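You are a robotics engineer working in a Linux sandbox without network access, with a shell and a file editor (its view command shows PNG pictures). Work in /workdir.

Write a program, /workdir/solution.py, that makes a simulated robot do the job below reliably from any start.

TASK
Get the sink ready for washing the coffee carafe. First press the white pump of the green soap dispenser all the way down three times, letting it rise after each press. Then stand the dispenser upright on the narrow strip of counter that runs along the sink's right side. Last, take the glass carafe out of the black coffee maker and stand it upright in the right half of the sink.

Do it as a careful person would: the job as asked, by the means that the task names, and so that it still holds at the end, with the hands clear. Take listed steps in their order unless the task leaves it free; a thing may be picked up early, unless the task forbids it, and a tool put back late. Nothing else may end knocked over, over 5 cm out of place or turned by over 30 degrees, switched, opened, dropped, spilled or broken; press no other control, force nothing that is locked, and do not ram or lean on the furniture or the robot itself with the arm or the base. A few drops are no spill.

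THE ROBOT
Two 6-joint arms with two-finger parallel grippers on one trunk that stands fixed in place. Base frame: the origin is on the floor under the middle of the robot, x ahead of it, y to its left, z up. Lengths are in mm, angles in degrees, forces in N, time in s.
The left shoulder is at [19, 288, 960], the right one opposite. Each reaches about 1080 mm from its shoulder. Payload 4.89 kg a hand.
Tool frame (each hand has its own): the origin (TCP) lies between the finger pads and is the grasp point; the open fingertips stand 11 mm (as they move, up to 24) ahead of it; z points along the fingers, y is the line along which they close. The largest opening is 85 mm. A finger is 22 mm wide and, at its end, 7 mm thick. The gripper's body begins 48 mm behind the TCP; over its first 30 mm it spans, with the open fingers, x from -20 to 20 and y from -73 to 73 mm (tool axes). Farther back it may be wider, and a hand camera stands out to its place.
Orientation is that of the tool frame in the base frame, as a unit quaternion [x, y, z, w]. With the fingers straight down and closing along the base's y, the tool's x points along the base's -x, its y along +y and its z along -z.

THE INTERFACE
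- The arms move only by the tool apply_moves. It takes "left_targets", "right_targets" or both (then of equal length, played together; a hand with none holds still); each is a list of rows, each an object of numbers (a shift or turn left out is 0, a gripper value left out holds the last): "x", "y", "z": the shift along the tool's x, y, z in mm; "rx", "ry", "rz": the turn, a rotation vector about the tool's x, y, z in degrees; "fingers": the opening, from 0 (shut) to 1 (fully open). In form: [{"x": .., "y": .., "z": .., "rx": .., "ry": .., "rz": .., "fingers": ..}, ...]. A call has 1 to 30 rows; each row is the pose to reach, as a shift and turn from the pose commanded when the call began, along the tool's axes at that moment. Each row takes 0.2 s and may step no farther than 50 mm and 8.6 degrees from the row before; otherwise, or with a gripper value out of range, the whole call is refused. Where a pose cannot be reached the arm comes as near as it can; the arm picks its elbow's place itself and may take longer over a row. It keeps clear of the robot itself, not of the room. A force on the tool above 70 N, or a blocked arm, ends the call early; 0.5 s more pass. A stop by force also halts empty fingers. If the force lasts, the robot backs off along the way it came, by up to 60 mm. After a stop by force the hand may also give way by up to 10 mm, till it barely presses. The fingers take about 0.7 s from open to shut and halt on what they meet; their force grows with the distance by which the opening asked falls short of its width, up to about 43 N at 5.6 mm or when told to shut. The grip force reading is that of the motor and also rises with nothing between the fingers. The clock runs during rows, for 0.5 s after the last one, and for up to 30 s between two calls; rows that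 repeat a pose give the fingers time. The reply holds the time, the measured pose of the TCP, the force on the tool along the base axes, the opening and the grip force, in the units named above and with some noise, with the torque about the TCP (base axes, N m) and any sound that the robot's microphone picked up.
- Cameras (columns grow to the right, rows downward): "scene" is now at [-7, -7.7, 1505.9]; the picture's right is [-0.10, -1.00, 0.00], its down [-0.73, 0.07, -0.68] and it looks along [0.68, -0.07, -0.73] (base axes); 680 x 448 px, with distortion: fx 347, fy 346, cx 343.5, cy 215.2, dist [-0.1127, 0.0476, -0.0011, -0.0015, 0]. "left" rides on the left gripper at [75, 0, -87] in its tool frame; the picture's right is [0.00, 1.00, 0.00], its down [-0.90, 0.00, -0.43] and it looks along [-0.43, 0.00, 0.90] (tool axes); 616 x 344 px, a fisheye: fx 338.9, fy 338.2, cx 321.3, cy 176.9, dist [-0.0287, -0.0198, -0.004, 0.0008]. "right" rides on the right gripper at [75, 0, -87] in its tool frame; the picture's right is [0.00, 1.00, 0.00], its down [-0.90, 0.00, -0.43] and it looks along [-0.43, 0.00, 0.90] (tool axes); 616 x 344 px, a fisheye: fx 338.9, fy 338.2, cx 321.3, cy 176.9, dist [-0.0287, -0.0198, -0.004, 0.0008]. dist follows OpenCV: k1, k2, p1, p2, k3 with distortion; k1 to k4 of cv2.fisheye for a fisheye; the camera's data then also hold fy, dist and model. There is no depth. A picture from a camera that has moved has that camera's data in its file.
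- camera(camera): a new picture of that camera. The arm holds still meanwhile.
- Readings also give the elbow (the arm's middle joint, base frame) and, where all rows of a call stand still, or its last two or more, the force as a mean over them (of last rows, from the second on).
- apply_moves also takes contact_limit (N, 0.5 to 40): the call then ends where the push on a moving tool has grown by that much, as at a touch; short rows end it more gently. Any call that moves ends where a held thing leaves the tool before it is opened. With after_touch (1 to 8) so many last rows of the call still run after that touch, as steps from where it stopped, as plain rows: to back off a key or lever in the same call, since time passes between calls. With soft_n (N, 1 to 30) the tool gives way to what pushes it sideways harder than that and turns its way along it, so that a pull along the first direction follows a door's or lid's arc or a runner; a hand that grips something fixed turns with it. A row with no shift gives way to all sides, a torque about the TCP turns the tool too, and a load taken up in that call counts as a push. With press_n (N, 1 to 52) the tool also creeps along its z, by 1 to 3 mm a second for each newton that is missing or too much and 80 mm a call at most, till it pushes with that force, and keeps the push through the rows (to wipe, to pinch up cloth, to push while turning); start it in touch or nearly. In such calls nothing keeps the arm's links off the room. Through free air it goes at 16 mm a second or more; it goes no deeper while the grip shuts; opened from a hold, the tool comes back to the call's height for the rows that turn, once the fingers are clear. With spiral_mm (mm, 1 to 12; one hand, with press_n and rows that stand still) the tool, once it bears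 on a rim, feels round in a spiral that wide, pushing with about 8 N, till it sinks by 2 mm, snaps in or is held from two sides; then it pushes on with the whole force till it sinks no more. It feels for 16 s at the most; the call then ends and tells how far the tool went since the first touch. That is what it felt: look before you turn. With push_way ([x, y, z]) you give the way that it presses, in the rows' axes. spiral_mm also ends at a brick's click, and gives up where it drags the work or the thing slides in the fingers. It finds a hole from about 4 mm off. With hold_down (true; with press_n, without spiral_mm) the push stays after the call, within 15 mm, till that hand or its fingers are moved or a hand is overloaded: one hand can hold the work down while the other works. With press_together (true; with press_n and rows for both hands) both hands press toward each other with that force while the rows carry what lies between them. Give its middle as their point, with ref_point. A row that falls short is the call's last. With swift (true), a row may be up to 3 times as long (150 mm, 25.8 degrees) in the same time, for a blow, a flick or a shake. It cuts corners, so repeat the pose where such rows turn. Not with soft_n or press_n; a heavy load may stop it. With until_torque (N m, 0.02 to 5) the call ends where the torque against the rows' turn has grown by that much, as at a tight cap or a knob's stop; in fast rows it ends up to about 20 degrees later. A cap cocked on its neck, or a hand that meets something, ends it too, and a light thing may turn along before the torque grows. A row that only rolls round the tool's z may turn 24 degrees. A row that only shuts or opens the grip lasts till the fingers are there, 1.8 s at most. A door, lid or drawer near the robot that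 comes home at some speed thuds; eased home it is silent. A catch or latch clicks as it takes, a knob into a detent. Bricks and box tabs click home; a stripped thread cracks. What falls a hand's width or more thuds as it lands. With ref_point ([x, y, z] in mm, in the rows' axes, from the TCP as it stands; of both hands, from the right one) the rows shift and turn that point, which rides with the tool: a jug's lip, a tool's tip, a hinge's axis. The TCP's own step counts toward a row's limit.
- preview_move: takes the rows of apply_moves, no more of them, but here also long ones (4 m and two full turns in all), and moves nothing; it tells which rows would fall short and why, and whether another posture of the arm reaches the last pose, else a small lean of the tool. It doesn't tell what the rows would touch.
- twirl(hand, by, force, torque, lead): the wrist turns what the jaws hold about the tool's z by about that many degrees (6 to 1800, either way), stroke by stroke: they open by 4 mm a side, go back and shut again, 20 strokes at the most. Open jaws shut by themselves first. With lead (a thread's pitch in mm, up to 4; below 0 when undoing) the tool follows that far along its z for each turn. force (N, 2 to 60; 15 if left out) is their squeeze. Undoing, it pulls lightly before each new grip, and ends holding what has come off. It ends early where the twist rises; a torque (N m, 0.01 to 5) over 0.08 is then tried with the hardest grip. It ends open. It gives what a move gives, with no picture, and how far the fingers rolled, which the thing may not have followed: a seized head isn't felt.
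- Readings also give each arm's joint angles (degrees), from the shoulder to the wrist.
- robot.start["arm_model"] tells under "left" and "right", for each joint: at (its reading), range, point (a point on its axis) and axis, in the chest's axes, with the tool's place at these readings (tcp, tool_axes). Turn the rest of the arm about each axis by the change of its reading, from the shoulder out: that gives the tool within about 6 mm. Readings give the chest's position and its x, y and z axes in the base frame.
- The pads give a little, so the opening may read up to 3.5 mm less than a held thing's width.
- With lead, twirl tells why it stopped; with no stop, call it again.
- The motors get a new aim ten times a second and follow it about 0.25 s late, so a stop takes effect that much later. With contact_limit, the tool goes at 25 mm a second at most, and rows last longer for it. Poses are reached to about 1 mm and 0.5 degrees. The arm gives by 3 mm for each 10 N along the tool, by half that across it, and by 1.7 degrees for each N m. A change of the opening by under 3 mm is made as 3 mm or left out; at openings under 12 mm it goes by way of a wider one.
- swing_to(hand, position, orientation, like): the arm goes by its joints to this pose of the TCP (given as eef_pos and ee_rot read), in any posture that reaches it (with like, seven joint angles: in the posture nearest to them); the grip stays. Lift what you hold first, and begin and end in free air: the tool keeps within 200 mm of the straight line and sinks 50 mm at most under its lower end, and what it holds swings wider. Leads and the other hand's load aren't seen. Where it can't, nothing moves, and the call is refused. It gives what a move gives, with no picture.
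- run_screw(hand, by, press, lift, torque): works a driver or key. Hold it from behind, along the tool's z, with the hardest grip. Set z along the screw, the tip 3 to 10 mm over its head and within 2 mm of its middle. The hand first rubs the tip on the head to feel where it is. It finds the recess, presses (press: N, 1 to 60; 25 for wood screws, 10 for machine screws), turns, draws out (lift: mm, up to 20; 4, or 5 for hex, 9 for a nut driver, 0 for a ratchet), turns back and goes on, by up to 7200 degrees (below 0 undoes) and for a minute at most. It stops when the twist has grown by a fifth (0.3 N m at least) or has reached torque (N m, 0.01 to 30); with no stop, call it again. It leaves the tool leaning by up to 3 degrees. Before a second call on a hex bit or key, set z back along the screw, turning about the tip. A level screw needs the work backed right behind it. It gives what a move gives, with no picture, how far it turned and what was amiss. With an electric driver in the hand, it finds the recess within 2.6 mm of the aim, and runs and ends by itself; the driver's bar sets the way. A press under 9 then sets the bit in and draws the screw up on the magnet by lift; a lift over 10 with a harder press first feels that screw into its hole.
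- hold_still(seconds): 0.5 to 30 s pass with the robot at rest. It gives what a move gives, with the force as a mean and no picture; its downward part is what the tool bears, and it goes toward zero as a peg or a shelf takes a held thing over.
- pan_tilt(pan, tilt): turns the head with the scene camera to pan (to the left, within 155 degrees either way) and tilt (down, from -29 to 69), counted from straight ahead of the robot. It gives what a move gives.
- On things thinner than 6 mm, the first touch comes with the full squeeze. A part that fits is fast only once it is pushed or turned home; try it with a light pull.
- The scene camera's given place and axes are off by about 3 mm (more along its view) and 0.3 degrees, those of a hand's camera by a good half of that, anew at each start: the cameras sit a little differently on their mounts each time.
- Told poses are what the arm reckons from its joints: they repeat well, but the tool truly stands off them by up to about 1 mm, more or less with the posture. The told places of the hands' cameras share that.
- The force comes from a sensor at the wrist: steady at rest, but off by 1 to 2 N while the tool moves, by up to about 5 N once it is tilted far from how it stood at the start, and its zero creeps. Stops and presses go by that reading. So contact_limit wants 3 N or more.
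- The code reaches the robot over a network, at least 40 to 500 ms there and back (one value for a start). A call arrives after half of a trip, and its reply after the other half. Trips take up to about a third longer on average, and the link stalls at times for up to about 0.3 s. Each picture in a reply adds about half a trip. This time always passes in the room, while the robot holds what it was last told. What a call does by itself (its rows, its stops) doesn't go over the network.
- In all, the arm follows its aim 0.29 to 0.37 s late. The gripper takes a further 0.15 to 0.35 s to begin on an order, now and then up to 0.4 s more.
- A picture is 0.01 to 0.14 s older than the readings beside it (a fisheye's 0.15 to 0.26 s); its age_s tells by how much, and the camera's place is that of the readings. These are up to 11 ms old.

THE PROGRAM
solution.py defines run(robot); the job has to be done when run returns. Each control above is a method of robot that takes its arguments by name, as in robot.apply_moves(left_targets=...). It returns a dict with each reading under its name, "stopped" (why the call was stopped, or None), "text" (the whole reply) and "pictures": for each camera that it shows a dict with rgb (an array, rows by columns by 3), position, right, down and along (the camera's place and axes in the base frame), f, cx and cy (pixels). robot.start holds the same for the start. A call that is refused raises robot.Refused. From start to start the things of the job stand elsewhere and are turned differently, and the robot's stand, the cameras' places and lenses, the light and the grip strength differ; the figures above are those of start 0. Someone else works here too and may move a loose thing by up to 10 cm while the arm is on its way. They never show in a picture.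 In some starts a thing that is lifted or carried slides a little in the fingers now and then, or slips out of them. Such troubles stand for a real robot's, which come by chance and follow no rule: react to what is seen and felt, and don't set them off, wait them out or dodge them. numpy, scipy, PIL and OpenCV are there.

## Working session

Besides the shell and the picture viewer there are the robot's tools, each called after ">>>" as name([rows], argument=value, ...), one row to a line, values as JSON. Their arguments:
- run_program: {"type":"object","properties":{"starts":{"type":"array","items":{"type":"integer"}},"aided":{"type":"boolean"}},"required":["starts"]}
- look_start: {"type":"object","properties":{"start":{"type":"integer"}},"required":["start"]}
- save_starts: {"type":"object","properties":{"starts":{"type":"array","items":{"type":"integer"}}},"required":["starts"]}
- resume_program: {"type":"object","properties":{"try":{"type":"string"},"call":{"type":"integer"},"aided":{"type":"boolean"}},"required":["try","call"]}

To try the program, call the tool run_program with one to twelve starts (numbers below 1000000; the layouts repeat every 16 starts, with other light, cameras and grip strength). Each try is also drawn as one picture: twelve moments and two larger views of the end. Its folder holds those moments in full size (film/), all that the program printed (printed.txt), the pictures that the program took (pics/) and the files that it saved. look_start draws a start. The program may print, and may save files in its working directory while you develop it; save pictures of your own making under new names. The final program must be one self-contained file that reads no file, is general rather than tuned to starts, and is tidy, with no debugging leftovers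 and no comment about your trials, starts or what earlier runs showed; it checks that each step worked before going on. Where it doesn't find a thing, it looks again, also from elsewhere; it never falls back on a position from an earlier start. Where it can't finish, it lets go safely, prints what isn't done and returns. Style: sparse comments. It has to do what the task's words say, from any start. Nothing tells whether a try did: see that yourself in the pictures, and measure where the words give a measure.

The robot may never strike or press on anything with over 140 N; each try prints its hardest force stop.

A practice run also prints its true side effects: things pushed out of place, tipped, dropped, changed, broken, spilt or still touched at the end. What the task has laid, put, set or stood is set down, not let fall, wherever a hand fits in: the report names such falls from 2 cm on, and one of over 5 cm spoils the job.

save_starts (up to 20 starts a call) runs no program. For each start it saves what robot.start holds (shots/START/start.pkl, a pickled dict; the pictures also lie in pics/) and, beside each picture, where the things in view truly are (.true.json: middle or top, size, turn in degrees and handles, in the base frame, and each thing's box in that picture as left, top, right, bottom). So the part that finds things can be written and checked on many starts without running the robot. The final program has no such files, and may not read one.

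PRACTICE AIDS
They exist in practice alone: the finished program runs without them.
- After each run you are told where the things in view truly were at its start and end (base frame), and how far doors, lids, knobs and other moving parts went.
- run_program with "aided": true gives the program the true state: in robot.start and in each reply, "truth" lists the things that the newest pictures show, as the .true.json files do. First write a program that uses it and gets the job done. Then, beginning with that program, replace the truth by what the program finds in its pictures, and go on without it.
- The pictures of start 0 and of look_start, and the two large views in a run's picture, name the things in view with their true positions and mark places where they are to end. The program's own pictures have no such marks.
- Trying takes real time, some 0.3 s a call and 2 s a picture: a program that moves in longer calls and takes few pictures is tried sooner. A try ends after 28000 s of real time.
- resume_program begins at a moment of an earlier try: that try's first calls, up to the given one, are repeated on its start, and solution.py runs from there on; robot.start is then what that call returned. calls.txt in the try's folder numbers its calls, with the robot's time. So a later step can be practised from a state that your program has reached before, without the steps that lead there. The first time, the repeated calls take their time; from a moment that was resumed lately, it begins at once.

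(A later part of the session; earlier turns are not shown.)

```bash
cd /workdir/dev; cat p3_see.py
```

```text
# ---------------------------------------------------------------- seeing

LIGHT, GREEN = 0, 1


class View:
    """A picture with its camera, its lightness and greenness, and what the robot hides in it."""

    def __init__(self, picture, shift=0.0):
        self.picture = picture
        self.position = np.asarray(picture["position"], float) + shift
        self.axes = np.array([picture[k] for k in ("right", "down", "along")], float)
        rgb = cv2.GaussianBlur(picture["rgb"].astype(np.float32), (0, 0), 0.6)
        r, g, b = np.moveaxis(rgb, -1, 0)
        self.layers = [np.log(rgb.mean(-1) + 15), 3 * (g - (r + b) / 2) / (r + g + b + 30)]
        self.hidden = np.zeros(rgb.shape[:2], np.uint8)
        self.slopes = {}

    def project(self, P):
        x, y, z = np.moveaxis((P - self.position) @ self.axes.T, -1, 0)
        k = self.picture["dist"]
        if self.picture["model"] == "fisheye":
            r = np.hypot(x, y) + 1e-9
            t = np.arctan2(r, z)
            s = t * t
            gain = t * (1 + s * (k[0] + s * (k[1] + s * (k[2] + s * k[3])))) / r
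            x, y, ahead = x * gain, y * gain, t < 1.2
        else:
            x, y = x / np.maximum(z, 1), y / np.maximum(z, 1)
            s = x * x + y * y
            gain = 1 + s * (k[0] + s * (k[1] + s * k[4]))
            x, y = (x * gain + 2 * k[2] * x * y + k[3] * (s + 2 * x * x),
                    y * gain + 2 * k[3] * x * y + k[2] * (s + 2 * y * y))
            ahead = (z > 1) & (s < 2.6)
        pixels = np.stack([self.picture["f"] * x + self.picture["cx"],
                           self.picture["fy"] * y + self.picture["cy"]], -1)
        return np.where(ahead[..., None], pixels, -1e3)

    def hide_hull(self, P):
        pixels = self.project(P)
        pixels = pixels[pixels[:, 0] > -1e3]
        if len(pixels) > 2:
            cv2.fillConvexPoly(self.hidden, cv2.convexHull(pixels.astype(np.int32)), 1)

    def hide_fingers(self, tool, opening):
        y, tip = opening / 2 - 1, fingertip(opening)
        for x, ys, zs in ((12, (y, y + 10), (tip - 38, tip + 1)), (12, (y, y + 16), (tip - 38, tip - 18)),
                          (20, (y, y + 34), (-60, tip - 36))):
            for side in (1, -1):
                self.hide_hull(carry(tool, grid((-x, x), ys, zs).T * [1, side, 1]))

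    def hide_balls(self, solid):
        across = ring(1, 1, 0, 10) @ self.axes
        for ball in solid:
            self.hide_hull(ball[:3] + ball[3] * across)

    def read(self, image, pixels):
        flat = pixels.reshape(-1, 2).astype(np.float32)
        rows = np.resize(flat, (-(-len(flat) // 512), 512, 2))
        values = cv2.remap(image, rows, None, cv2.INTER_LINEAR)
        return values.reshape(-1, *image.shape[2:])[:len(flat)].reshape(pixels.shape[:-1] + image.shape[2:])

    def shows(self, pixels):
        free = (1 - self.hidden).astype(np.float32)
        free[:2], free[-2:], free[:, :2], free[:, -2:] = 0, 0, 0, 0
        return self.read(free, pixels) > 0.9

    def step(self, pixels, normals, layer, blur):
        """How much the given layers rise across an edge with these normals."""
        if blur not in self.slopes:
            smooth = [cv2.GaussianBlur(image, (0, 0), blur) for image in self.layers]
            slopes = np.dstack([cv2.Sobel(image, -1, dx, 1 - dx) for image in smooth for dx in (1, 0)])
            self.slopes[blur] = slopes * np.float32(np.hypot(blur, 1.2) * 2.5 / 8)
        slope = self.read(self.slopes[blur], pixels)
        slope = np.where((layer == LIGHT)[..., None], slope[..., :2], slope[..., 2:])
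        rise = dot(slope, normals)
        return rise * rise ** 2 / (dot(slope, slope) + 1e-6)

    def edges(self, P, along):
        """Pixels of edge points, and normals toward the edges' left."""
        pixels = self.project(P)
        d = self.project(P + along) - pixels
        return pixels, d[..., ::-1] * [1, -1] / (norm(d)[..., None] + 1e-9)


class Lines:
    """Straight edges, each lighter on its left."""

    def __init__(self, lines, spacing):
        ends = np.array(lines, float)
        counts = (norm(ends[:, 1] - ends[:, 0]) / spacing).astype(int)
        self.points = np.vstack([np.linspace(a, b, n) for (a, b), n in zip(ends, counts)])
        along = np.repeat(ends[:, 1] - ends[:, 0], counts, 0)
        self.along = along / norm(along)[:, None]

    def outline(self, T, view):
        return self.points, self.along, np.full(len(self.points), LIGHT)


class Shape:
    """Convex parts as (corners, layer, sign of the part against its ground, parts that cover its rim),
    and lines marked on them."""

    def __init__(self, spacing, lowest=-1.0, marks=None, **parts):
        self.spacing, self.lowest, self.marks, self.parts = spacing, lowest, marks, parts

    def outline(self, T, view):
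        pixels = {name: view.project(carry(T, part[0])).astype(np.float32) for name, part in self.parts.items()}
        hulls = {name: cv2.convexHull(p, returnPoints=False)[:, 0] for name, p in pixels.items()}
        found = [self.marks.outline(T, view) if self.marks else (np.zeros((0, 3)), np.zeros((0, 3)), np.zeros(0, int))]
        for name, (corners, layer, sign, covers) in self.parts.items():
            if not sign or len(hulls[name]) < 3:
                continue
            loop = corners[np.r_[hulls[name], hulls[name][0]]]
            sides = np.diff(loop, axis=0)
            marks = np.r_[0, np.cumsum(norm(sides))]
            at = np.arange(self.spacing / 2, marks[-1], self.spacing)
            i = np.searchsorted(marks, at) - 1
            along = sides[i] / norm(sides[i])[:, None]
            P = loop[i] + along * (at - marks[i])[:, None]
            keep, seen = P[:, 2] > self.lowest, view.project(carry(T, P))
            for other in covers:
                hull = pixels[other][hulls[other]]
                keep &= np.array([cv2.pointPolygonTest(hull, tuple(p), True) < -2 for p in seen])
            found.append((P[keep], -sign * along[keep], np.full(keep.sum(), layer)))
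        return tuple(np.concatenate(column) for column in zip(*found))


def lathe(*profile):
    return np.vstack([ring(*level) for level in profile])


def slab(outline, *heights):
    x, y = np.transpose(outline)
    return np.vstack([vec(x, side * y, z) for side in (1, -1) for z in heights])


KITCHEN_EDGES = [((-188, -70, 874), (-188, 800, 874)), ((30, -83, 882), (-180, -83, 882)),
                 ((41, -1000, 874), (41, -110, 874)), ((210, 95, 912), (-90, 95, 912)),
                 ((-134, 150, 912), (-134, 520, 912)), ((253, 150, 913), (253, 580, 913)),
                 ((-170, 400, 120), (-170, -70, 120)), ((-150, -76, 80), (50, -76, 80)),
                 ((63, -130, 135), (63, -680, 135))]
KITCHEN = Lines(KITCHEN_EDGES, 20)

PAD_STRIP = np.array([((11.8, 43.6, 6), (11.8, 43.6, -26)), ((11.8, 44, -27.2), (11.8, 48.2, -27.2)),
                      ((11.8, 48.7, -26), (11.8, 48.7, -5))])
OPEN_FINGERS = Lines(np.vstack([PAD_STRIP, PAD_STRIP[:, ::-1] * [1, -1, 1]]), 1)

HEAD = slab(HEAD_OUTLINE, PUMP_TOP, PUMP_TOP - 10.5)
PUMP = Shape(2, head=(HEAD, LIGHT, 1, ()))
DISPENSER = Shape(
    3, 62,
    head=(HEAD, LIGHT, 1, ("stem", "collar")),
    stem=(lathe((4, 4, 156), (7, 7, 132)), LIGHT, 0, ()),
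    collar=(lathe((16, 16, 117), (16, 16, 130.5), (13, 13, 132.5)), LIGHT, 1, ("head", "stem")),
    body=(lathe((36, 23, 0), (40, 25, 10), (40, 25, 65), (38, 24, 80), (28, 19, 92), (10, 10, 112)),
          GREEN, 1, ("head", "stem", "collar")))
LABEL_EDGES = ring(39, 25, 11)[2:11], ring(39, 25, 61)[10:1:-1]
LYING_DISPENSER = Shape(
    3, marks=Lines([side for edge in LABEL_EDGES for side in zip(edge, edge[1:])], 2.5),
    collar=(lathe((15.5, 15.5, 117), (15.5, 15.5, 133)), LIGHT, 1, ("neck",)),
    neck=(lathe((11, 11, 102), (11, 11, 117)), GREEN, 1, ("body", "collar")),
    body=(lathe((36, 22, 0), (39, 25, 5), (39, 25, 66), (35, 22, 77), (24, 17, 90), (13, 12, 102)),
          GREEN, 1, ("neck", "collar")))
# The dispenser on its flat side, seen from the point under its shoulder; x points to the pump.
LAID = pose((-85, 0, 24), (0, 90, 0)) @ pose(turn=(0, 0, 90))

GLASS = lathe((44, 44, 0), (52, 52, 14), (56.5, 56.5, 28), (57.5, 57.5, 38), (53.5, 53.5, 56), (44, 44, 94))
BAND = lathe((47.5, 47.5, 93.5), (47.5, 47.5, 111))
CARAFE = Shape(
    4,
    bar=(lathe((3, 6.5, 30), (3, 6.5, 92)) + [90, 0, 0], LIGHT, -1, ("bridge",)),
    bridge=(np.vstack([ring(6.5, 4, 0, 12)[:, [2, 0, 1]] + [x, 0, z] for x, z in ((46, 106), (80, 103), (90, 92))]),
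            LIGHT, -1, ("bar", "band")),
    band=(BAND, LIGHT, -1, ("bar", "bridge")),
    glass=(GLASS, LIGHT, 1, ("bar", "bridge", "band")))
# The hand's camera sees a held carafe from below, where the glass hides the band.
HELD_CARAFE = Shape(4, **dict(CARAFE.parts, band=(BAND, LIGHT, 0, ())))

MACHINE_PLAN = np.array([(72, 20), (54, 52), (20, 71), (-90, 71), (-131, 62), (-139, 20)])
MACHINE = Shape(
    10,
    top=(slab(MACHINE_PLAN, 252, 240), LIGHT, -1, ("basket", "column")),
    basket=(lathe((63, 63, 164), (64, 64, 220)), LIGHT, -1, ("top", "column", "band")),
    column=(slab([(-62, 71), *MACHINE_PLAN[3:]], 10, 220), LIGHT, -1, ("top", "basket", "base", "glass", "band")),
    base=(slab([(80, 20), (62, 50), *MACHINE_PLAN[2:]], 2, 23), LIGHT, -1, ("column", "glass")),
    band=(BAND + [0, 0, 32], LIGHT, 0, ()),
    glass=(GLASS + [0, 0, 32], LIGHT, 1, ("band", "basket")))


def likeness(view, outline, poses, blur):
    """How well the picture's edges bear out an outline at each of the poses."""
    P, along, layer = outline
    if not len(P):
        return np.zeros(len(poses))
    pixels, normals = view.edges(carry(poses, P), along @ np.swapaxes(poses[:, :3, :3], 1, 2))
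    seen = view.shows(pixels)
    rise = np.tanh(view.step(pixels, normals, layer, blur) / 0.3)
    return (rise * seen).sum(1) / np.maximum(seen.sum(1), 0.6 * len(P))


def matches(view, outline, T, reach):
    """For the outline's points in view: the nearest edge's offset in pixels, and its strength."""
    P, along, layer = outline
    pixels, normals = view.edges(carry(T, P), along @ T[:3, :3].T)
    seen = view.shows(pixels) if len(P) else np.zeros(0, bool)
    if not seen.any():
        return P[seen], normals[seen], np.zeros(0), np.zeros(0)
    P, pixels, normals, layer = P[seen], pixels[seen], normals[seen], layer[seen]
    offsets = np.arange(-reach, reach + 0.1, 0.25)
    rise = view.step(pixels[:, None] + normals[:, None] * offsets[:, None], normals[:, None], layer[:, None], 0.7)
    peak = np.zeros(rise.shape, bool)
    peak[:, 1:-1] = (rise[:, 1:-1] >= rise[:, :-2]) & (rise[:, 1:-1] > rise[:, 2:])
    rise = np.where(peak, np.maximum(rise, 0), 0)
    best = (np.sqrt(rise) * np.exp(-0.5 * (offsets / reach) ** 2)).argmax(1)
    return P, normals, offsets[best], np.tanh((rise[np.arange(len(P)), best] / 0.16) ** 2)


STANDING = (30, 30, 0, 0, 0, 20)


def refine(model, views, T, loose=STANDING, reaches=(8, 5, 4, 3, 2.5, 2.5), pivot=(0, 0, 0)):
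    """Fits a pose to the edges; loose tells how far it may shift and turn about the pivot,
    in its own axes. Gives the pose and the share of the outline that was found."""
    loose, change = np.array(loose, float), np.zeros(6)
    free = np.flatnonzero(loose)
    centre = pose(pivot)

    def moved(c):
        return T @ centre @ pose(c[..., :3], c[..., 3:]) @ inverse(centre)

    for reach in reaches:
        now, nudged = moved(change), moved(change + 0.1 * np.eye(6)[free])
        slopes, offsets, strengths = [], [], []
        for view in views:
            P, normals, offset, strength = matches(view, model.outline(now, view), now, reach)
            shift = view.project(carry(nudged, P)) - view.project(carry(now, P))
            slopes.append(dot(shift, normals).T / 0.1)
            offsets.append(offset)
            strengths.append(strength)
        J, offset, strength = np.vstack(slopes), np.concatenate(offsets), np.concatenate(strengths)
        if len(offset) < 12:
            return T, 0.0
        prior, step = 4 / loose[free] ** 2, np.zeros(len(free))
        for _ in range(5):
            weight = strength / (1 + ((offset - J @ step) / (0.4 * reach)) ** 2)
            step = np.linalg.solve(J.T * weight @ J + np.diag(prior), J.T * weight @ offset - prior * change[free])
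        change[free] += step
    return moved(change), float(np.mean(strength * (np.abs(offset - J @ step) < 1.5)))


def search(model, views, groups, blur, apart_by=(25, 25), loose=STANDING):
    """The best fit from groups of trial poses; the poses of a group look much alike."""
    poses = np.concatenate(groups)
    scores = np.concatenate([sum(likeness(view, model.outline(group[len(group) // 2], view), group, blur)
                                 for view in views) for group in groups])
    fits = []
    for _ in range(8):
        first = poses[scores.argmax()]
        fits.append(refine(model, views, first, loose, reaches=(3 * blur, 2 * blur, 4, 3, 2.5)))
        near = norm(place(poses) - place(first)) < apart_by[0]
        alike = np.einsum("nij,ij->n", poses[:, :3, :3], first[:3, :3]) > 1 + 2 * np.cos(np.radians(apart_by[1]))
        scores[near & alike] = -np.inf
    return refine(model, views, max(fits, key=lambda fit: fit[1])[0], loose, reaches=(3, 2.5, 2.5))


def find_kitchen(views):
    """Tries the places and headings from which a robot might face the sink."""
    x, y, heading = grid(range(-950, -299, 25), range(-900, 501, 25), range(-70, 111, 4))
    poses = inverse(upright(x, y, 0, heading))
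    outline = Lines(KITCHEN_EDGES, 70).outline(None, None)
    scores = np.concatenate([sum(likeness(view, outline, part, 7) for view in views)
                             for part in np.array_split(poses, 20)])
    return search(KITCHEN, views, [poses[np.argsort(-scores)[:600]]], 5, (50, 6), (60, 60, 0, 0, 0, 6))


def find_machine(views, kitchen):
    x, y = grid(range(110, 301, 15), range(-800, -149, 15))
    return search(MACHINE, views, [kitchen @ upright(x, y, COUNTER, yaw) for yaw in range(75, 290, 15)], 3)


def patches(view, places, spacing):
    """The places in patches, each with a blur that bridges their spacing in the picture."""
    cells = np.round(places / 160)
    for cell in np.unique(cells, axis=0):
        near = places[(cells == cell).all(1)]
        distance = norm(near.mean(0) + 90 * UP - view.position)
        yield near, int(np.clip(0.5 * spacing * view.picture["f"] / distance, 2, 8))


def on_level(T, shift, turn):
    """How far a thing that rests on a level top may shift and turn, in its own axes."""
    up = np.abs(T[2, :3]).round()
    return np.r_[shift * (1 - up), turn * up]


def find_standing(model, view, places, spacing):
    """Finds an upright thing at one of the places, then the turn that explains most of its edges."""
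    fits = [(None, 0.0)]
    for near, blur in patches(view, places, spacing):
        fits.append(search(model, [view], [pose(near, (0, 0, yaw)) for yaw in range(0, 360, 20)], blur))
    T, quality = max(fits, key=lambda fit: fit[1])
    if not quality:
        return None, 0.0
    turned = T @ upright(0, 0, 0, np.arange(0, 360, 3))
    found = [(matches(view, model.outline(U, view), U, 3)[3] - 0.25).sum() for U in turned]
    return refine(model, [view], turned[np.argmax(found)], reaches=(5, 4, 3, 2.5, 2.5))


def standing_places(kitchen, spacing):
    """Places on the sink's floor and on the counters."""
    x, y = grid(range(-170, 330, spacing), range(-700, 650, spacing))
    P = np.vstack([vec(x, y, SINK_FLOOR), vec(x, y, COUNTER)])
    borne = (kitchen_gap(P) < 0.5) & (kitchen_gap(P + 20 * UP) > 10)
    return carry(kitchen, P[borne])


def under_green(view, kitchen, height):
    places = standing_places(kitchen, 4)
    pixels = view.project(places[:, None] + ring(18, 18, height, 8))
    green = (view.read(view.layers[GREEN], pixels) > 0.3).mean(1)
    return places[green > max(0.2, 0.35 * green.max())]


def find_lying(view, places):
    fits = [(None, 0.0)]
    for near, blur in patches(view, places, 5):
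        groups = [pose(near, (0, 0, yaw)) @ LAID for yaw in range(0, 360, 10)]
        fits.append(search(LYING_DISPENSER, [view], groups, blur, loose=on_level(LAID, 30, 20)))
    return max(fits, key=lambda fit: fit[1])


def find_dispenser(view, kitchen):
    fits = [find_standing(DISPENSER, view, under_green(view, kitchen, 82), 5)]
    if fits[0][1] < 0.7:
        fits.append(find_lying(view, under_green(view, kitchen, 35)))
    return max(fits, key=lambda fit: fit[1])


def find_carafe(view, places, spacing):
    """Keeps the places where something light stands under something dark, and tries those."""
    toward = view.position - places
    toward[:, 2] = 0
    front = places + 47 * toward / norm(toward)[:, None]
    side = np.cross(UP, toward) / norm(toward)[:, None]
    across = front[:, None] + side[:, None] * np.array([-22, -11, 0, 11, 22])[:, None]
    glass, band = (view.project(across + z * UP) for z in (76, 102))
    contrast = view.read(view.layers[LIGHT], glass) - view.read(view.layers[LIGHT], band)
    contrast = np.median(contrast * view.shows(glass) * view.shows(band), axis=1)
    best = np.argsort(-contrast)[:300]
    return find_standing(CARAFE, view, places[best[contrast[best] > 0.25]], spacing)


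def find_again(model, view, T):
    x, y = grid(range(-33, 34, 3), range(-33, 34, 3))
    groups = [pose(vec(x, y, 0)) @ T @ pose(turn=yaw * T[2, :3]) for yaw in (-5, 0, 5)]
    return search(model, [view], groups, 5, (6, 90), on_level(T, 10, 3))


def pump_is_down(view, T):
    scores = likeness(view, PUMP.outline(T, view), raised(T, -np.arange(PUMP_TRAVEL + 1)), 1.5)
    return scores[4:].max() > max(scores[:3].max() + 0.12, 0.45)


def find_held_dispenser(view, T):
    return search(DISPENSER, [view], [raised(T, -np.arange(0, 31, 2))], 3, (5, 90), (2, 2, 8, 2, 2, 3))


def tipped(pinch, angle, shift=(0, 0, 0)):
    """A thing's change of pose when it tips away from its handle, about the pinched point."""
    return pose(np.add(pinch, shift), vec(0, -np.asarray(angle), 0)) @ pose(-np.asarray(pinch))


def find_held_carafe(view, T, pinch):
    x, z = grid((-6, 0, 6, 12), range(-18, 13, 6))
    groups = [T @ tipped(pinch, angle, vec(x, 0, z)) for angle in range(-8, 81, 4)]
    return search(HELD_CARAFE, [view], groups, 4, (10, 6), (12, 3, 12, 2, 10, 2))
```

```bash
cd /workdir/dev; sed -n 1,330p p4_job.py
```

```text
# ---------------------------------------------------------------- moving

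ROW = ("x", "y", "z", "rx", "ry", "rz")
OPEN = 85.0


class Trouble(Exception):
    pass


class OutOfReach(Trouble):
    pass


def eased(corners, step):
    """Poses along the corners, at most a step apart, that start and end gently."""
    corners = np.array(corners)
    distance, angle = apart(corners[:-1], corners[1:])
    marks = np.r_[0, np.cumsum(np.maximum(distance, 6 * angle) + 1e-6)]
    done, stride, poses = 0.0, 0.0, []
    while done < marks[-1]:
        stride = min(stride + 8, step, max(np.sqrt(16 * (marks[-1] - done)) - 4, 2))
        done = min(done + stride, marks[-1])
        leg = min(np.searchsorted(marks, done), len(marks) - 1) - 1
        share = (done - marks[leg]) / (marks[leg + 1] - marks[leg])
        poses.append(between(corners[leg], corners[leg + 1], [share])[0])
    return np.array(poses + 2 * poses[-1:])


class Arm:
    def __init__(self, robot, hand, room):
        self.robot, self.hand, self.room = robot, hand, room
        self.note(robot.start)
        # The open fingers' place in the picture tells how the camera sits on its mount.
        view = View(robot.start["pictures"][hand])
        fit, quality = refine(OPEN_FINGERS, [view], self.tool, (3, 3, 3, 0, 0, 0), (12, 12, 8, 5, 3, 2.5))
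        self.mount_error = -place(inverse(self.tool) @ fit) * (quality > 0.75)

    def note(self, reply):
        self.stopped = reply.get("stopped")
        turn = Rotation.from_quat(reply[self.hand + "_ee_rot"]).as_rotvec(degrees=True)
        self.tool = pose(reply[self.hand + "_eef_pos"], turn)
        self.opening = reply[self.hand + "_opening"]
        self.push_up = reply[self.hand + "_force"][2]
        self.room.things[self.hand] = arm_balls(self.hand, self.tool, self.opening)

    def send(self, poses, opening=None, **options):
        D = inverse(self.tool) @ poses
        rows = [dict(zip(ROW, map(float, row))) for row in np.column_stack([place(D), turn_of(D)])]
        if opening is not None:
            rows = [dict(row, fingers=min(opening / OPEN, 1.0)) for row in rows]
        self.note(self.robot.apply_moves(**{self.hand + "_targets": rows}, **options))
        return not self.stopped

    def follow(self, corners, step=40.0, opening=None, **options):
        poses = eased([self.tool, *corners], step)
        for part in np.array_split(poses, -(-len(poses) // 26)):
            if not self.send(part, opening, **options):
                return False
            distance, angle = apart(self.tool, part[-1])
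            if distance > 9 or angle > 1.8:
                return False
        return True

    def travel(self, goal, opening):
        corners = self.room.route(self.hand, self.tool, goal, max(opening, self.opening))
        return corners is not None and self.follow(corners, opening=opening)

    def grip(self, opening):
        self.send(np.array([self.tool] * 3), opening)

    def at_height(self, z):
        return raised(self.tool, z - place(self.tool)[2])

    def wait(self, seconds):
        self.note(self.robot.hold_still(seconds=seconds))

    def view(self, picture=None):
        picture = picture or self.robot.camera(camera=self.hand)["pictures"][self.hand]
        view = View(picture, self.tool[:3, :3] @ self.mount_error)
        view.hide_fingers(self.tool, self.opening)
        return view

    def winding(self, poses):
        return winding(self.hand, self.tool, poses)

    def go_to_best(self, poses, cost, opening, enough):
        merit = self.room.merit(self.hand, [poses], opening, enough=enough)
        cost = cost + 0.01 * apart(self.tool, poses)[0] + 0.05 * self.winding(poses)
        score = np.where(merit > 5, merit - cost, -np.inf)
        return any(score[k] > -np.inf and self.travel(poses[k], opening) for k in np.argsort(-score)[:4])

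    def aim_camera(self, target, used, pitch, distance, azimuth=0.0, askew_cost=0.0):
        """Turns the hand's camera on the target, away from the places already used."""
        askew, more, farther = grid(range(-90, 91, 15), (-10, 0, 10, 20, 30), (0, 0.2, 0.45))
        cameras = backed(pose(target) @ leaning(azimuth + askew, pitch + more), distance * (1 + farther))
        cost = askew_cost * np.abs(askew) + 0.4 * np.abs(more) + 40 * farther
        for camera in used:
            cost += 60 * np.exp(-(norm(place(cameras) - camera) / 120) ** 2)
        return self.go_to_best(cameras @ inverse(HAND_CAMERA), cost, OPEN, 50)

    def tuck_in(self):
        x, y, z, azimuth = grid(range(50, 401, 50), range(300, 701, 80), (1100, 1175, 1250), (0, 30, 60))
        side = SIDE[self.hand]
        poses = pose(vec(x, side * y, z)) @ leaning(side * azimuth, 0)
        if not self.go_to_best(poses, 0.2 * norm(vec(x, y, z) - [200, 560, 1175]), OPEN, 100):
            raise Trouble("the %s arm can't be put out of the way" % self.hand)


# ---------------------------------------------------------------- the two things

class Thing:
    """pose is where it was last seen or left; sure, whether it has stayed there since a look."""

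    def __init__(self, room):
        self.room, self.pose, self.sure = room, None, False

    def settle(self, T, sure):
        self.pose, self.sure = T, sure
        self.room.things[self.name] = moved_balls(T, self.solid)

    def in_kitchen(self):
        return place(inverse(self.room.kitchen) @ self.pose)

    def load(self, grip):
        """Its balls in the tool's frame, with room for slipping in the fingers."""
        foot = self.solid[self.solid[:, 2] < 45]
        slipped = [moved_balls(tipped(place(grip), angle, -slide * UP), foot) for angle, slide in self.slips]
        return moved_balls(inverse(grip), np.vstack([self.solid, *slipped]))

    def cases(self, hand):
        """The ways to handle it as it now stands, the best first."""
        return [self]

    def has_slid(self, arm, grip):
        """Whether it needs a fresh grip before it is carried any farther."""
        return False

    def righting(self, arm, grip):
        """Shifts of the hand that would roll it upright on its foot, if it has tipped in the fingers."""
        return None

    def outlook(self, target):
        return 20, 340

    def plain_in(self, view):
        return view.shows(view.project(carry(self.pose, self.solid[:, :3]))).mean() > 0.8

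    def way_out(self):
        return [raised(self.pose, self.way_in[-1])]


class Dispenser(Thing):
    name, solid = "dispenser", DISPENSER_BALLS
    opening, widths, approach, way_in, faintest = 64.0, (27.0, 36.0), 70.0, (55,), 0.15
    slips = [(0, 25)]
    haunts = [(50, 260, SINK_FLOOR), (50, 450, SINK_FLOOR), (50, 0, COUNTER)]

    @property
    def lying(self):
        return self.pose[2, 2] < 0.5

    @property
    def shape(self):
        return LYING_DISPENSER if self.lying else DISPENSER

    def find(self, view):
        return find_dispenser(view, self.room.kitchen)

    def plain_in(self, view):
        # In a single picture a standing bottle can pass for a lying one.
        return super().plain_in(view) and not self.lying

    def cases(self, hand):
        return [Toppled(self, hand), Cornered(self, hand)] if self.lying else [self]

    def grips(self):
        G, lean, height, fit = collar_grips()
        return G, 0.15 * lean + height - 4 * np.minimum(fit, 3.5)

    def has_slid(self, arm, grip):
        planned = arm.tool @ inverse(grip)
        T, quality = find_held_dispenser(arm.view(), planned)
        return arm.opening < self.widths[0] or (quality > 0.3 and place(planned)[2] - place(T)[2] > 8)

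    def goals(self):
        x, yaw = grid((60, 80, 100), range(0, 360, 10))
        return self.room.kitchen @ upright(x, -3, COUNTER, yaw), -0.1 * x

    def leave(self, tool):
        return backed(tool, self.approach)

    def arrived(self):
        x, y, z = self.in_kitchen()
        return abs(x) < 140 and abs(y + 3) < 25 and abs(z - COUNTER) < 5


class Toppled(Dispenser):
    """The dispenser on its side, to be taken by its body and turned upright."""
    solid = np.vstack([DISPENSER_BALLS, DISPENSER_BALLS[-2:] * [-1, 1, 1, 1]])
    opening, widths, slips = OPEN, (72.0, 82.0), []

    def __init__(self, dispenser, hand):
        self.room, self.pose, self.sure, self.hand = dispenser.room, dispenser.pose, dispenser.sure, hand

    def grips(self):
        G, lean = body_grips()
        return G, 0.1 * np.abs(lean - 60)

    def has_slid(self, arm, grip):
        return False


class Cornered(Toppled):
    """The dispenser on its side with no room for that, to be drawn into the open by its collar."""
    opening, widths, way_in = 48.0, Dispenser.widths, (25,)

    def grips(self):
        G, askew = neck_grips()
        return G, 0.1 * askew

    def goals(self):
        room = self.room
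        x, y, yaw = grid(range(-50, 71, 20), range(160, 281, 30), range(0, 360, 15))
        goals = room.kitchen @ upright(x, y, SINK_FLOOR, yaw) @ LAID
        walls = basin_gap(carry(inverse(room.kitchen) @ goals, self.solid[:, :3])) - self.solid[:, 3]
        goals = goals[walls.min(1) > 10]
        (grips, _), (stands, _) = body_grips(), super().goals()

        def merit(poses):
            return room.merit(self.hand, [poses, backed(poses, self.approach)], OPEN, ignore=[self.name])

        best = np.max([np.minimum(merit(goals @ G), merit(stands @ G).max()) for G in grips], 0)
        return goals[best > 4], 2 * cramp(best[best > 4])


class Carafe(Thing):
    name, shape, solid = "carafe", CARAFE, CARAFE_BALLS
    opening, widths, approach, way_in, faintest = 45.0, (9.0, 18.0), 60.0, (205, 160, 120), 0.45
    slips = [(25, 8), (55, 8)]
    haunts = [(50, 260, SINK_FLOOR), (50, 0, COUNTER), (150, -350, COUNTER)]

    def find(self, view):
        x, y = grid(range(-30, 31, 4), range(-30, 31, 4))
        fit = find_carafe(view, carry(self.room.machine, vec(x, y, HOT_PLATE - COUNTER)), 4)
        if fit[1] > 0.55:
            return fit
        return find_carafe(view, standing_places(self.room.kitchen, 7), 7)

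    def in_machine(self, at):
        return norm(at - carry(self.room.machine, [[0, 0, HOT_PLATE - COUNTER]])[0]) < 50

    def handle_side(self, most):
        """The way its handle points, brought to within so much of the machine's front."""
        return yaw_of(self.room.machine) + np.clip(yaw_of(inverse(self.room.machine) @ self.pose), -most, most)

    def outlook(self, target):
        return (60, 320, self.handle_side(75) + 180, 0.8) if self.in_machine(target) else (30, 380)

    def plain_in(self, view):
        # The black handle is lost against the black machine unless the glass is behind it.
        x, y, _ = carry(inverse(self.pose), [view.position])[0]
        return super().plain_in(view) and (abs(y) < 0.4 * x or not self.in_machine(place(self.pose)))

    def grips(self):
        H, lean = handle_grips()
        return H, 0.2 * lean

    def righting(self, arm, grip):
        planned = arm.tool @ inverse(grip)
        T, quality = find_held_carafe(arm.view(), planned, place(grip))
        if quality < 0.4:
            return None
        angles = np.linspace(max(-turn_of(inverse(planned) @ T)[1], 0), 0, 40)
        pinch = place(inverse(T) @ arm.tool)
        height = pinch[2] - carry(tipped(pinch, angles), GLASS)[..., 2].min(1)
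        # A little more than rolling takes, so that the edge drags rather than jams.
        back = 1.15 * np.cumsum(height) * np.radians(angles[-2])
        return np.outer(back, planned[:3, 0]) + np.outer(height - height[0], UP)

    def goals(self):
        x, y, yaw = grid(range(0, 131, 20), (205, 224, 243), range(0, 360, 10))
        return self.room.kitchen @ upright(x, y, SINK_FLOOR, yaw), 0.03 * np.hypot(x - 60, 3 * (y - 224))

    def way_out(self):
        if not self.in_machine(place(self.pose)):
            return super().way_out()
        way = np.radians(self.handle_side(30))
        return [pose(vec(out * np.cos(way), out * np.sin(way), up)) @ self.pose
                for out, up in ((0, 10), (145, 10), (160, 70))]

    def leave(self, tool):
        in_sink = (place(tool)[..., 2] < COUNTER)[..., None, None]
        return np.where(in_sink, raised(tool, 110), backed(tool, self.approach))

    def arrived(self):
        x, y, z = self.in_kitchen()
        return abs(x - 60) < 105 and abs(y - 224) < 45 and abs(z - SINK_FLOOR) < 5


# ---------------------------------------------------------------- the job

PRESSES, FULL_PRESS, HOVER = 3, 20.0, 15.0
EMPTY, BORNE, STROKE = 4.0, 2.3, 45.0


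def cramp(merit):
    """A cost that grows ever faster as the room round the arm shrinks."""
    return (30 - merit) ** 2 / 40


def sameness(grips, tried):
    """A cost for grips much like those that were tried in vain."""
    return sum(8 * (apart(grips, T)[1] < 15) for T in tried)


class Job:
    def __init__(self, robot):
        self.robot, self.room = robot, Room()
        self.arm, self.idle = Arm(robot, "left", self.room), Arm(robot, "right", self.room)
        self.dispenser, self.carafe = Dispenser(self.room), Carafe(self.room)
        self.hand_views = [arm.view(robot.start["pictures"][arm.hand]) for arm in (self.arm, self.idle)]
        self.scene_views = [self.scene(robot.start["pictures"]["scene"])]
        self.held, self.hanging, self.presses = None, 0.0, 0

    def scene(self, picture=None):
        view = View(picture or self.robot.camera(camera="scene")["pictures"]["scene"])
        for hand in SIDE:
```

```bash
cd /workdir/dev; sed -n 331,630p p4_job.py
```

```text
            view.hide_balls(self.room.things[hand])
        return view

    def look_round(self, find, enough, what):
        for pan in (0, 40, -40, None):
            T, quality = find(self.hand_views + self.scene_views)
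            if quality > enough:
                return T
            if pan is not None:
                self.robot.pan_tilt(pan=pan, tilt=42)
                self.scene_views.append(self.scene())
        raise Trouble("the %s wasn't found" % what)

    def survey(self):
        room = self.room
        room.kitchen = self.look_round(find_kitchen, 0.42, "sink")
        machine, quality = find_machine(self.hand_views + self.scene_views, room.kitchen)
        room.machine = machine if quality > 0.5 else None
        self.idle.tuck_in()
        self.scene_views.append(self.scene())
        room.machine = self.look_round(lambda views: find_machine(views, room.kitchen), 0.5, "coffee maker")
        x, y, _ = place(room.machine)
        self.carafe.settle(upright(x, y, HOT_PLATE, np.degrees(np.arctan2(-y, -x))), False)
        self.glimpse(self.dispenser, self.scene_views[-1])

    def glimpse(self, thing, view):
        T, quality = thing.find(view)
        if quality > 0.65:
            thing.settle(T, False)
        return quality > 0.65

    def refit_room(self, view):
        room = self.room
        self.hand_views.append(view)
        room.kitchen = refine(KITCHEN, self.hand_views[:5], room.kitchen, (8, 8, 0, 0, 0, 0.5),
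                              (4, 3, 2.5), pivot=(0, 200, COUNTER))[0]

    def locate(self, thing):
        """Looks where the thing is thought to be, then from elsewhere and at other places."""
        used, haunts = [], itertools.cycle(carry(self.room.kitchen, thing.haunts))
        hunch, last = thing.pose is not None, None
        for attempt in range(8):
            target = place(thing.pose) if hunch else next(haunts)
            if self.arm.aim_camera(target + 70 * UP, used, *thing.outlook(target)):
                view = self.arm.view()
                used.append(view.position)
                self.refit_room(view)
                T, quality = thing.find(view)
                if quality > 0.55:
                    alike = last is not None and np.less(apart(last, T), (8, 8)).all()
                    thing.settle(T, False)
                    thing.sure, hunch, last = alike or thing.plain_in(view), True, T
                    if thing.sure:
                        return
                    continue
            hunch = self.glimpse(thing, self.scene()) or (hunch and attempt == 0)
        raise Trouble("the %s wasn't found" % thing.name)

    def still_there(self, thing):
        """A close look that trims the thing's place, or finds that it has gone."""
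        T, quality = find_again(thing.shape, self.arm.view(), thing.pose)
        thing.sure = quality > thing.faintest and apart(T, thing.pose)[0] < 8
        if thing.sure or quality > 0.5:
            thing.settle(T, thing.sure)
        return thing.sure

    def pump(self):
        arm, thing, tried = self.arm, self.dispenser, []
        touches, lean = pump_touches()
        for _ in range(7):
            if not thing.sure:
                self.locate(thing)
            if thing.lying:
                raise Trouble("the dispenser has fallen over")
            on_top = pose(place(raised(thing.pose, PUMP_TOP))) @ touches
            path = [raised(on_top, -16), raised(on_top, HOVER), backed(raised(on_top, HOVER), 50)]
            merit = self.room.merit(arm.hand, path, 0, ignore=[thing.name])
            cost = 0.25 * lean + 0.05 * arm.winding(on_top) + sameness(touches, tried)
            best = np.where(merit > 0, merit - cost, -np.inf).argmax()
            if merit[best] <= 0:
                raise OutOfReach("the pump is out of reach")
            tried.append(touches[best])
            if not (arm.travel(path[-1][best], 0) and self.still_there(thing)):
                continue
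            while self.presses < PRESSES and self.press(touches[best]):
                self.presses += 1
            arm.follow([backed(arm.tool, 50)], 20)
            if self.presses == PRESSES:
                return
            thing.sure = False
        raise Trouble("the pump was pressed %d times" % self.presses)

    def press(self, touch):
        """One press, down to where the pump stops giving, and time for it to rise."""
        arm = self.arm

        def over_pump(height):
            return pose(place(raised(self.dispenser.pose, PUMP_TOP + height))) @ touch

        if not (arm.follow([over_pump(HOVER)], 5, contact_limit=5) and self.still_there(self.dispenser)):
            return False
        free = arm.push_up
        arm.follow([over_pump(HOVER / 2), over_pump(-PUMP_TRAVEL)], 5, contact_limit=FULL_PRESS)
        for _ in range(10):
            sunk = place(over_pump(0))[2] - place(arm.tool)[2]
            if arm.push_up - free > FULL_PRESS or sunk > PUMP_TRAVEL + 8:
                break
            arm.follow([raised(arm.tool, -3)], 3)
        pressed = arm.push_up - free > FULL_PRESS and abs(sunk - PUMP_TRAVEL) < 6
        arm.follow([over_pump(HOVER + 10)], 8)
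        for _ in range(5):
            arm.wait(2.0)
            if not pump_is_down(arm.view(), self.dispenser.pose):
                return pressed
        raise Trouble("the pump doesn't rise")

    def plan(self, thing, tried):
        """A grip, a goal that this grip can serve and the way there, or None."""
        room, hand, own = self.room, self.arm.hand, [thing.name]
        (grips, grip_cost), (goals, goal_cost), out = thing.grips(), thing.goals(), thing.way_out()
        held = thing.pose @ grips
        taking = room.merit(hand, [backed(held, thing.approach), held, *(T @ grips for T in out)],
                            thing.opening, ignore=own)
        grip_cost = grip_cost + cramp(taking) + 0.03 * self.arm.winding(held) + sameness(grips, tried)
        options = []
        for k in np.argsort(grip_cost):
            if taking[k] > 0 and len(options) < 30:
                put = goals @ grips[k]
                merit = room.merit(hand, [put, thing.leave(put), *(raised(put, h) for h in thing.way_in)],
                                   thing.opening, ignore=own)
                cost = grip_cost[k] + goal_cost + cramp(merit) + 0.04 * winding(hand, held[k], put)
                cost = np.where(merit > 0, cost, np.inf)
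                if merit.max() > 0:
                    options.append((cost.min(), k, cost.argmin()))
        for _, k, j in sorted(options)[:10]:
            way_in = [raised(goals[j] @ grips[k], h) for h in thing.way_in]
            way = room.route(hand, out[-1] @ grips[k], way_in[0], thing.widths[1], thing.load(grips[k]), own)
            if way is not None:
                return grips[k], goals[j], way + way_in[1:]
        return None

    def holds(self, thing):
        return thing.widths[0] < self.arm.opening < thing.widths[1]

    def take(self, thing, grip):
        arm = self.arm
        if not (arm.travel(backed(thing.pose @ grip, thing.approach), thing.opening) and self.still_there(thing)):
            return False
        held = thing.pose @ grip
        if arm.follow([backed(held, thing.approach - 10), held], 5, contact_limit=6) and self.still_there(thing):
            arm.grip(0)
            if self.holds(thing):
                self.held = thing
                return True
        self.release(thing)
        return False

    def release(self, thing):
        arm = self.arm
        if self.held:
            arm.grip(arm.opening + 3)
        arm.grip(thing.opening)
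        self.held, thing.sure = None, False
        arm.follow([thing.leave(arm.tool)], 5, contact_limit=10)

    def convey(self, corners, step, **options):
        """Follows the corners with a load, going on if it has merely slid in the fingers."""
        arm = self.arm
        for _ in range(4):
            poses, width = eased([arm.tool, *corners], 5), arm.opening
            arrived = arm.follow(corners, step, **options)
            if arm.stopped:
                arm.grip(0)
            if arm.opening < EMPTY:
                self.held = None
                return False
            if arrived or abs(arm.opening - width) < 2:
                return arrived
            corners = poses[min(apart(poses, arm.tool)[0].argmin() + 1, len(poses) - 1):]
        return False

    def touch_down(self, height):
        """Lowers the load until it touches, which should happen with the tool at this height."""
        arm = self.arm
        arm.wait(0.5)
        self.hanging = arm.push_up
        for z in [*np.arange(place(arm.tool)[2] - 45, height + 10, -45), height - 6]:
            if not self.convey([arm.at_height(z)], 2.5, contact_limit=4) or arm.push_up - self.hanging > BORNE / 2:
                break
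        return self.held is not None

    def roll_upright(self, thing, grip, put):
        """Rights a load that has tipped in the fingers, in short strokes that end over the same spot.
        Gives the tool's height at which it will stand flat."""
        arm, lowest = self.arm, place(put)[2]
        for _ in range(8):
            shifts = thing.righting(arm, grip) if self.held else None
            if shifts is None:
                break
            z, drop = place(arm.tool)[2], -shifts[-1, 2]
            if drop < 18 or z < lowest + 10:
                return max(z - drop - 3, lowest)
            shifts = shifts[(norm(shifts[:, :2]) < STROKE) & (shifts[:, 2] > max(-drop, lowest - z) + 6)]
            stroke = pose(shifts - shifts[-1] * [1, 1, 0]) @ raised(put, z - 2 - lowest)
            self.convey([raised(arm.tool, 15), raised(stroke[0], 17), *stroke], 2.5, contact_limit=12)
        return lowest

    def unload(self, height):
        """Goes on down until the load's weight is borne."""
        arm = self.arm
        if self.holds(self.held) and 3 < place(arm.tool)[2] - height < 110:
            # It may touch with one edge only; a light push rights it.
            arm.follow([arm.at_height(height - 2)], 2, contact_limit=7)
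        for _ in range(8):
            arm.wait(1.0)
            if arm.push_up - self.hanging > BORNE or arm.opening < EMPTY:
                return True
            if not arm.follow([raised(arm.tool, -1)], 2):
                break
        return False

    def deliver(self, thing, grip, goal, way, may_regrip):
        """Stands the load at the goal, or back where it was if it has slid or is blocked; gives its pose."""
        arm, out = self.arm, [T @ grip for T in thing.way_out()]
        lifted = self.convey(out, 5, contact_limit=10)
        there = lifted and not (may_regrip and thing.has_slid(arm, grip)) and self.convey(way, 25)
        if self.held and not there:
            goal, trail = thing.pose, np.array([out[0], *eased([*out, *way], 5)])
            self.convey(trail[apart(trail, arm.tool)[0].argmin()::-1], 5, contact_limit=10)
        height = place(goal @ grip)[2]
        if self.held and self.touch_down(height) and there:
            height = self.roll_upright(thing, grip, goal @ grip)
        if not self.held:
            return self.room.landing(arm.tool @ inverse(grip))
        if self.unload(height) or (there and place(arm.tool)[2] < height + 3):
            return goal
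        raise Trouble("nothing bears the " + thing.name)

    def move(self, thing, tried):
        for case in thing.cases(self.arm.hand):
            plan = self.plan(case, tried)
            if plan:
                tried.append(plan[0])
                if self.take(case, plan[0]):
                    case.settle(self.deliver(case, *plan, len(tried) < 4), False)
                    self.release(case)
                return thing.settle(case.pose, case.sure)
        raise OutOfReach("there is no way to move the " + thing.name)

    def shift(self, thing):
        tried = []
        for _ in range(10):
            if not thing.sure:
                self.locate(thing)
            if thing.arrived():
                return
            self.move(thing, tried)
        raise Trouble("the %s wouldn't stay where it belongs" % thing.name)

    def recheck(self):
        self.dispenser.sure = False
        self.shift(self.dispenser)

    def with_either_arm(self, step):
        for _ in range(2):
            with contextlib.suppress(OutOfReach):
                return step()
            self.arm.tuck_in()
            self.arm, self.idle = self.idle, self.arm
            self.dispenser.sure = self.carafe.sure = False
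        return step()

    def let_go(self):
        """Stands a held thing on what is under it, and takes the hand away."""
        lowest = SINK_FLOOR + HANDLE_HEIGHT
        with contextlib.suppress(self.robot.Refused):
            if self.held and self.touch_down(lowest) and self.unload(lowest):
                self.release(self.held)


def run(robot):
    job = Job(robot)
    steps = [("press the pump three times", job.pump),
             ("stand the dispenser on the strip", lambda: job.shift(job.dispenser)),
             ("stand the carafe in the sink", lambda: job.shift(job.carafe)),
             ("check that the dispenser still stands on the strip", job.recheck)]
    try:
        job.survey()
        while steps:
            job.with_either_arm(steps[0][1])
            steps.pop(0)
        print("Done.")
    except (Trouble, robot.Refused) as trouble:
        job.let_go()
        print("Stopped: %s. Not done: %s." % (trouble, "; ".join(name for name, _ in steps)))
```

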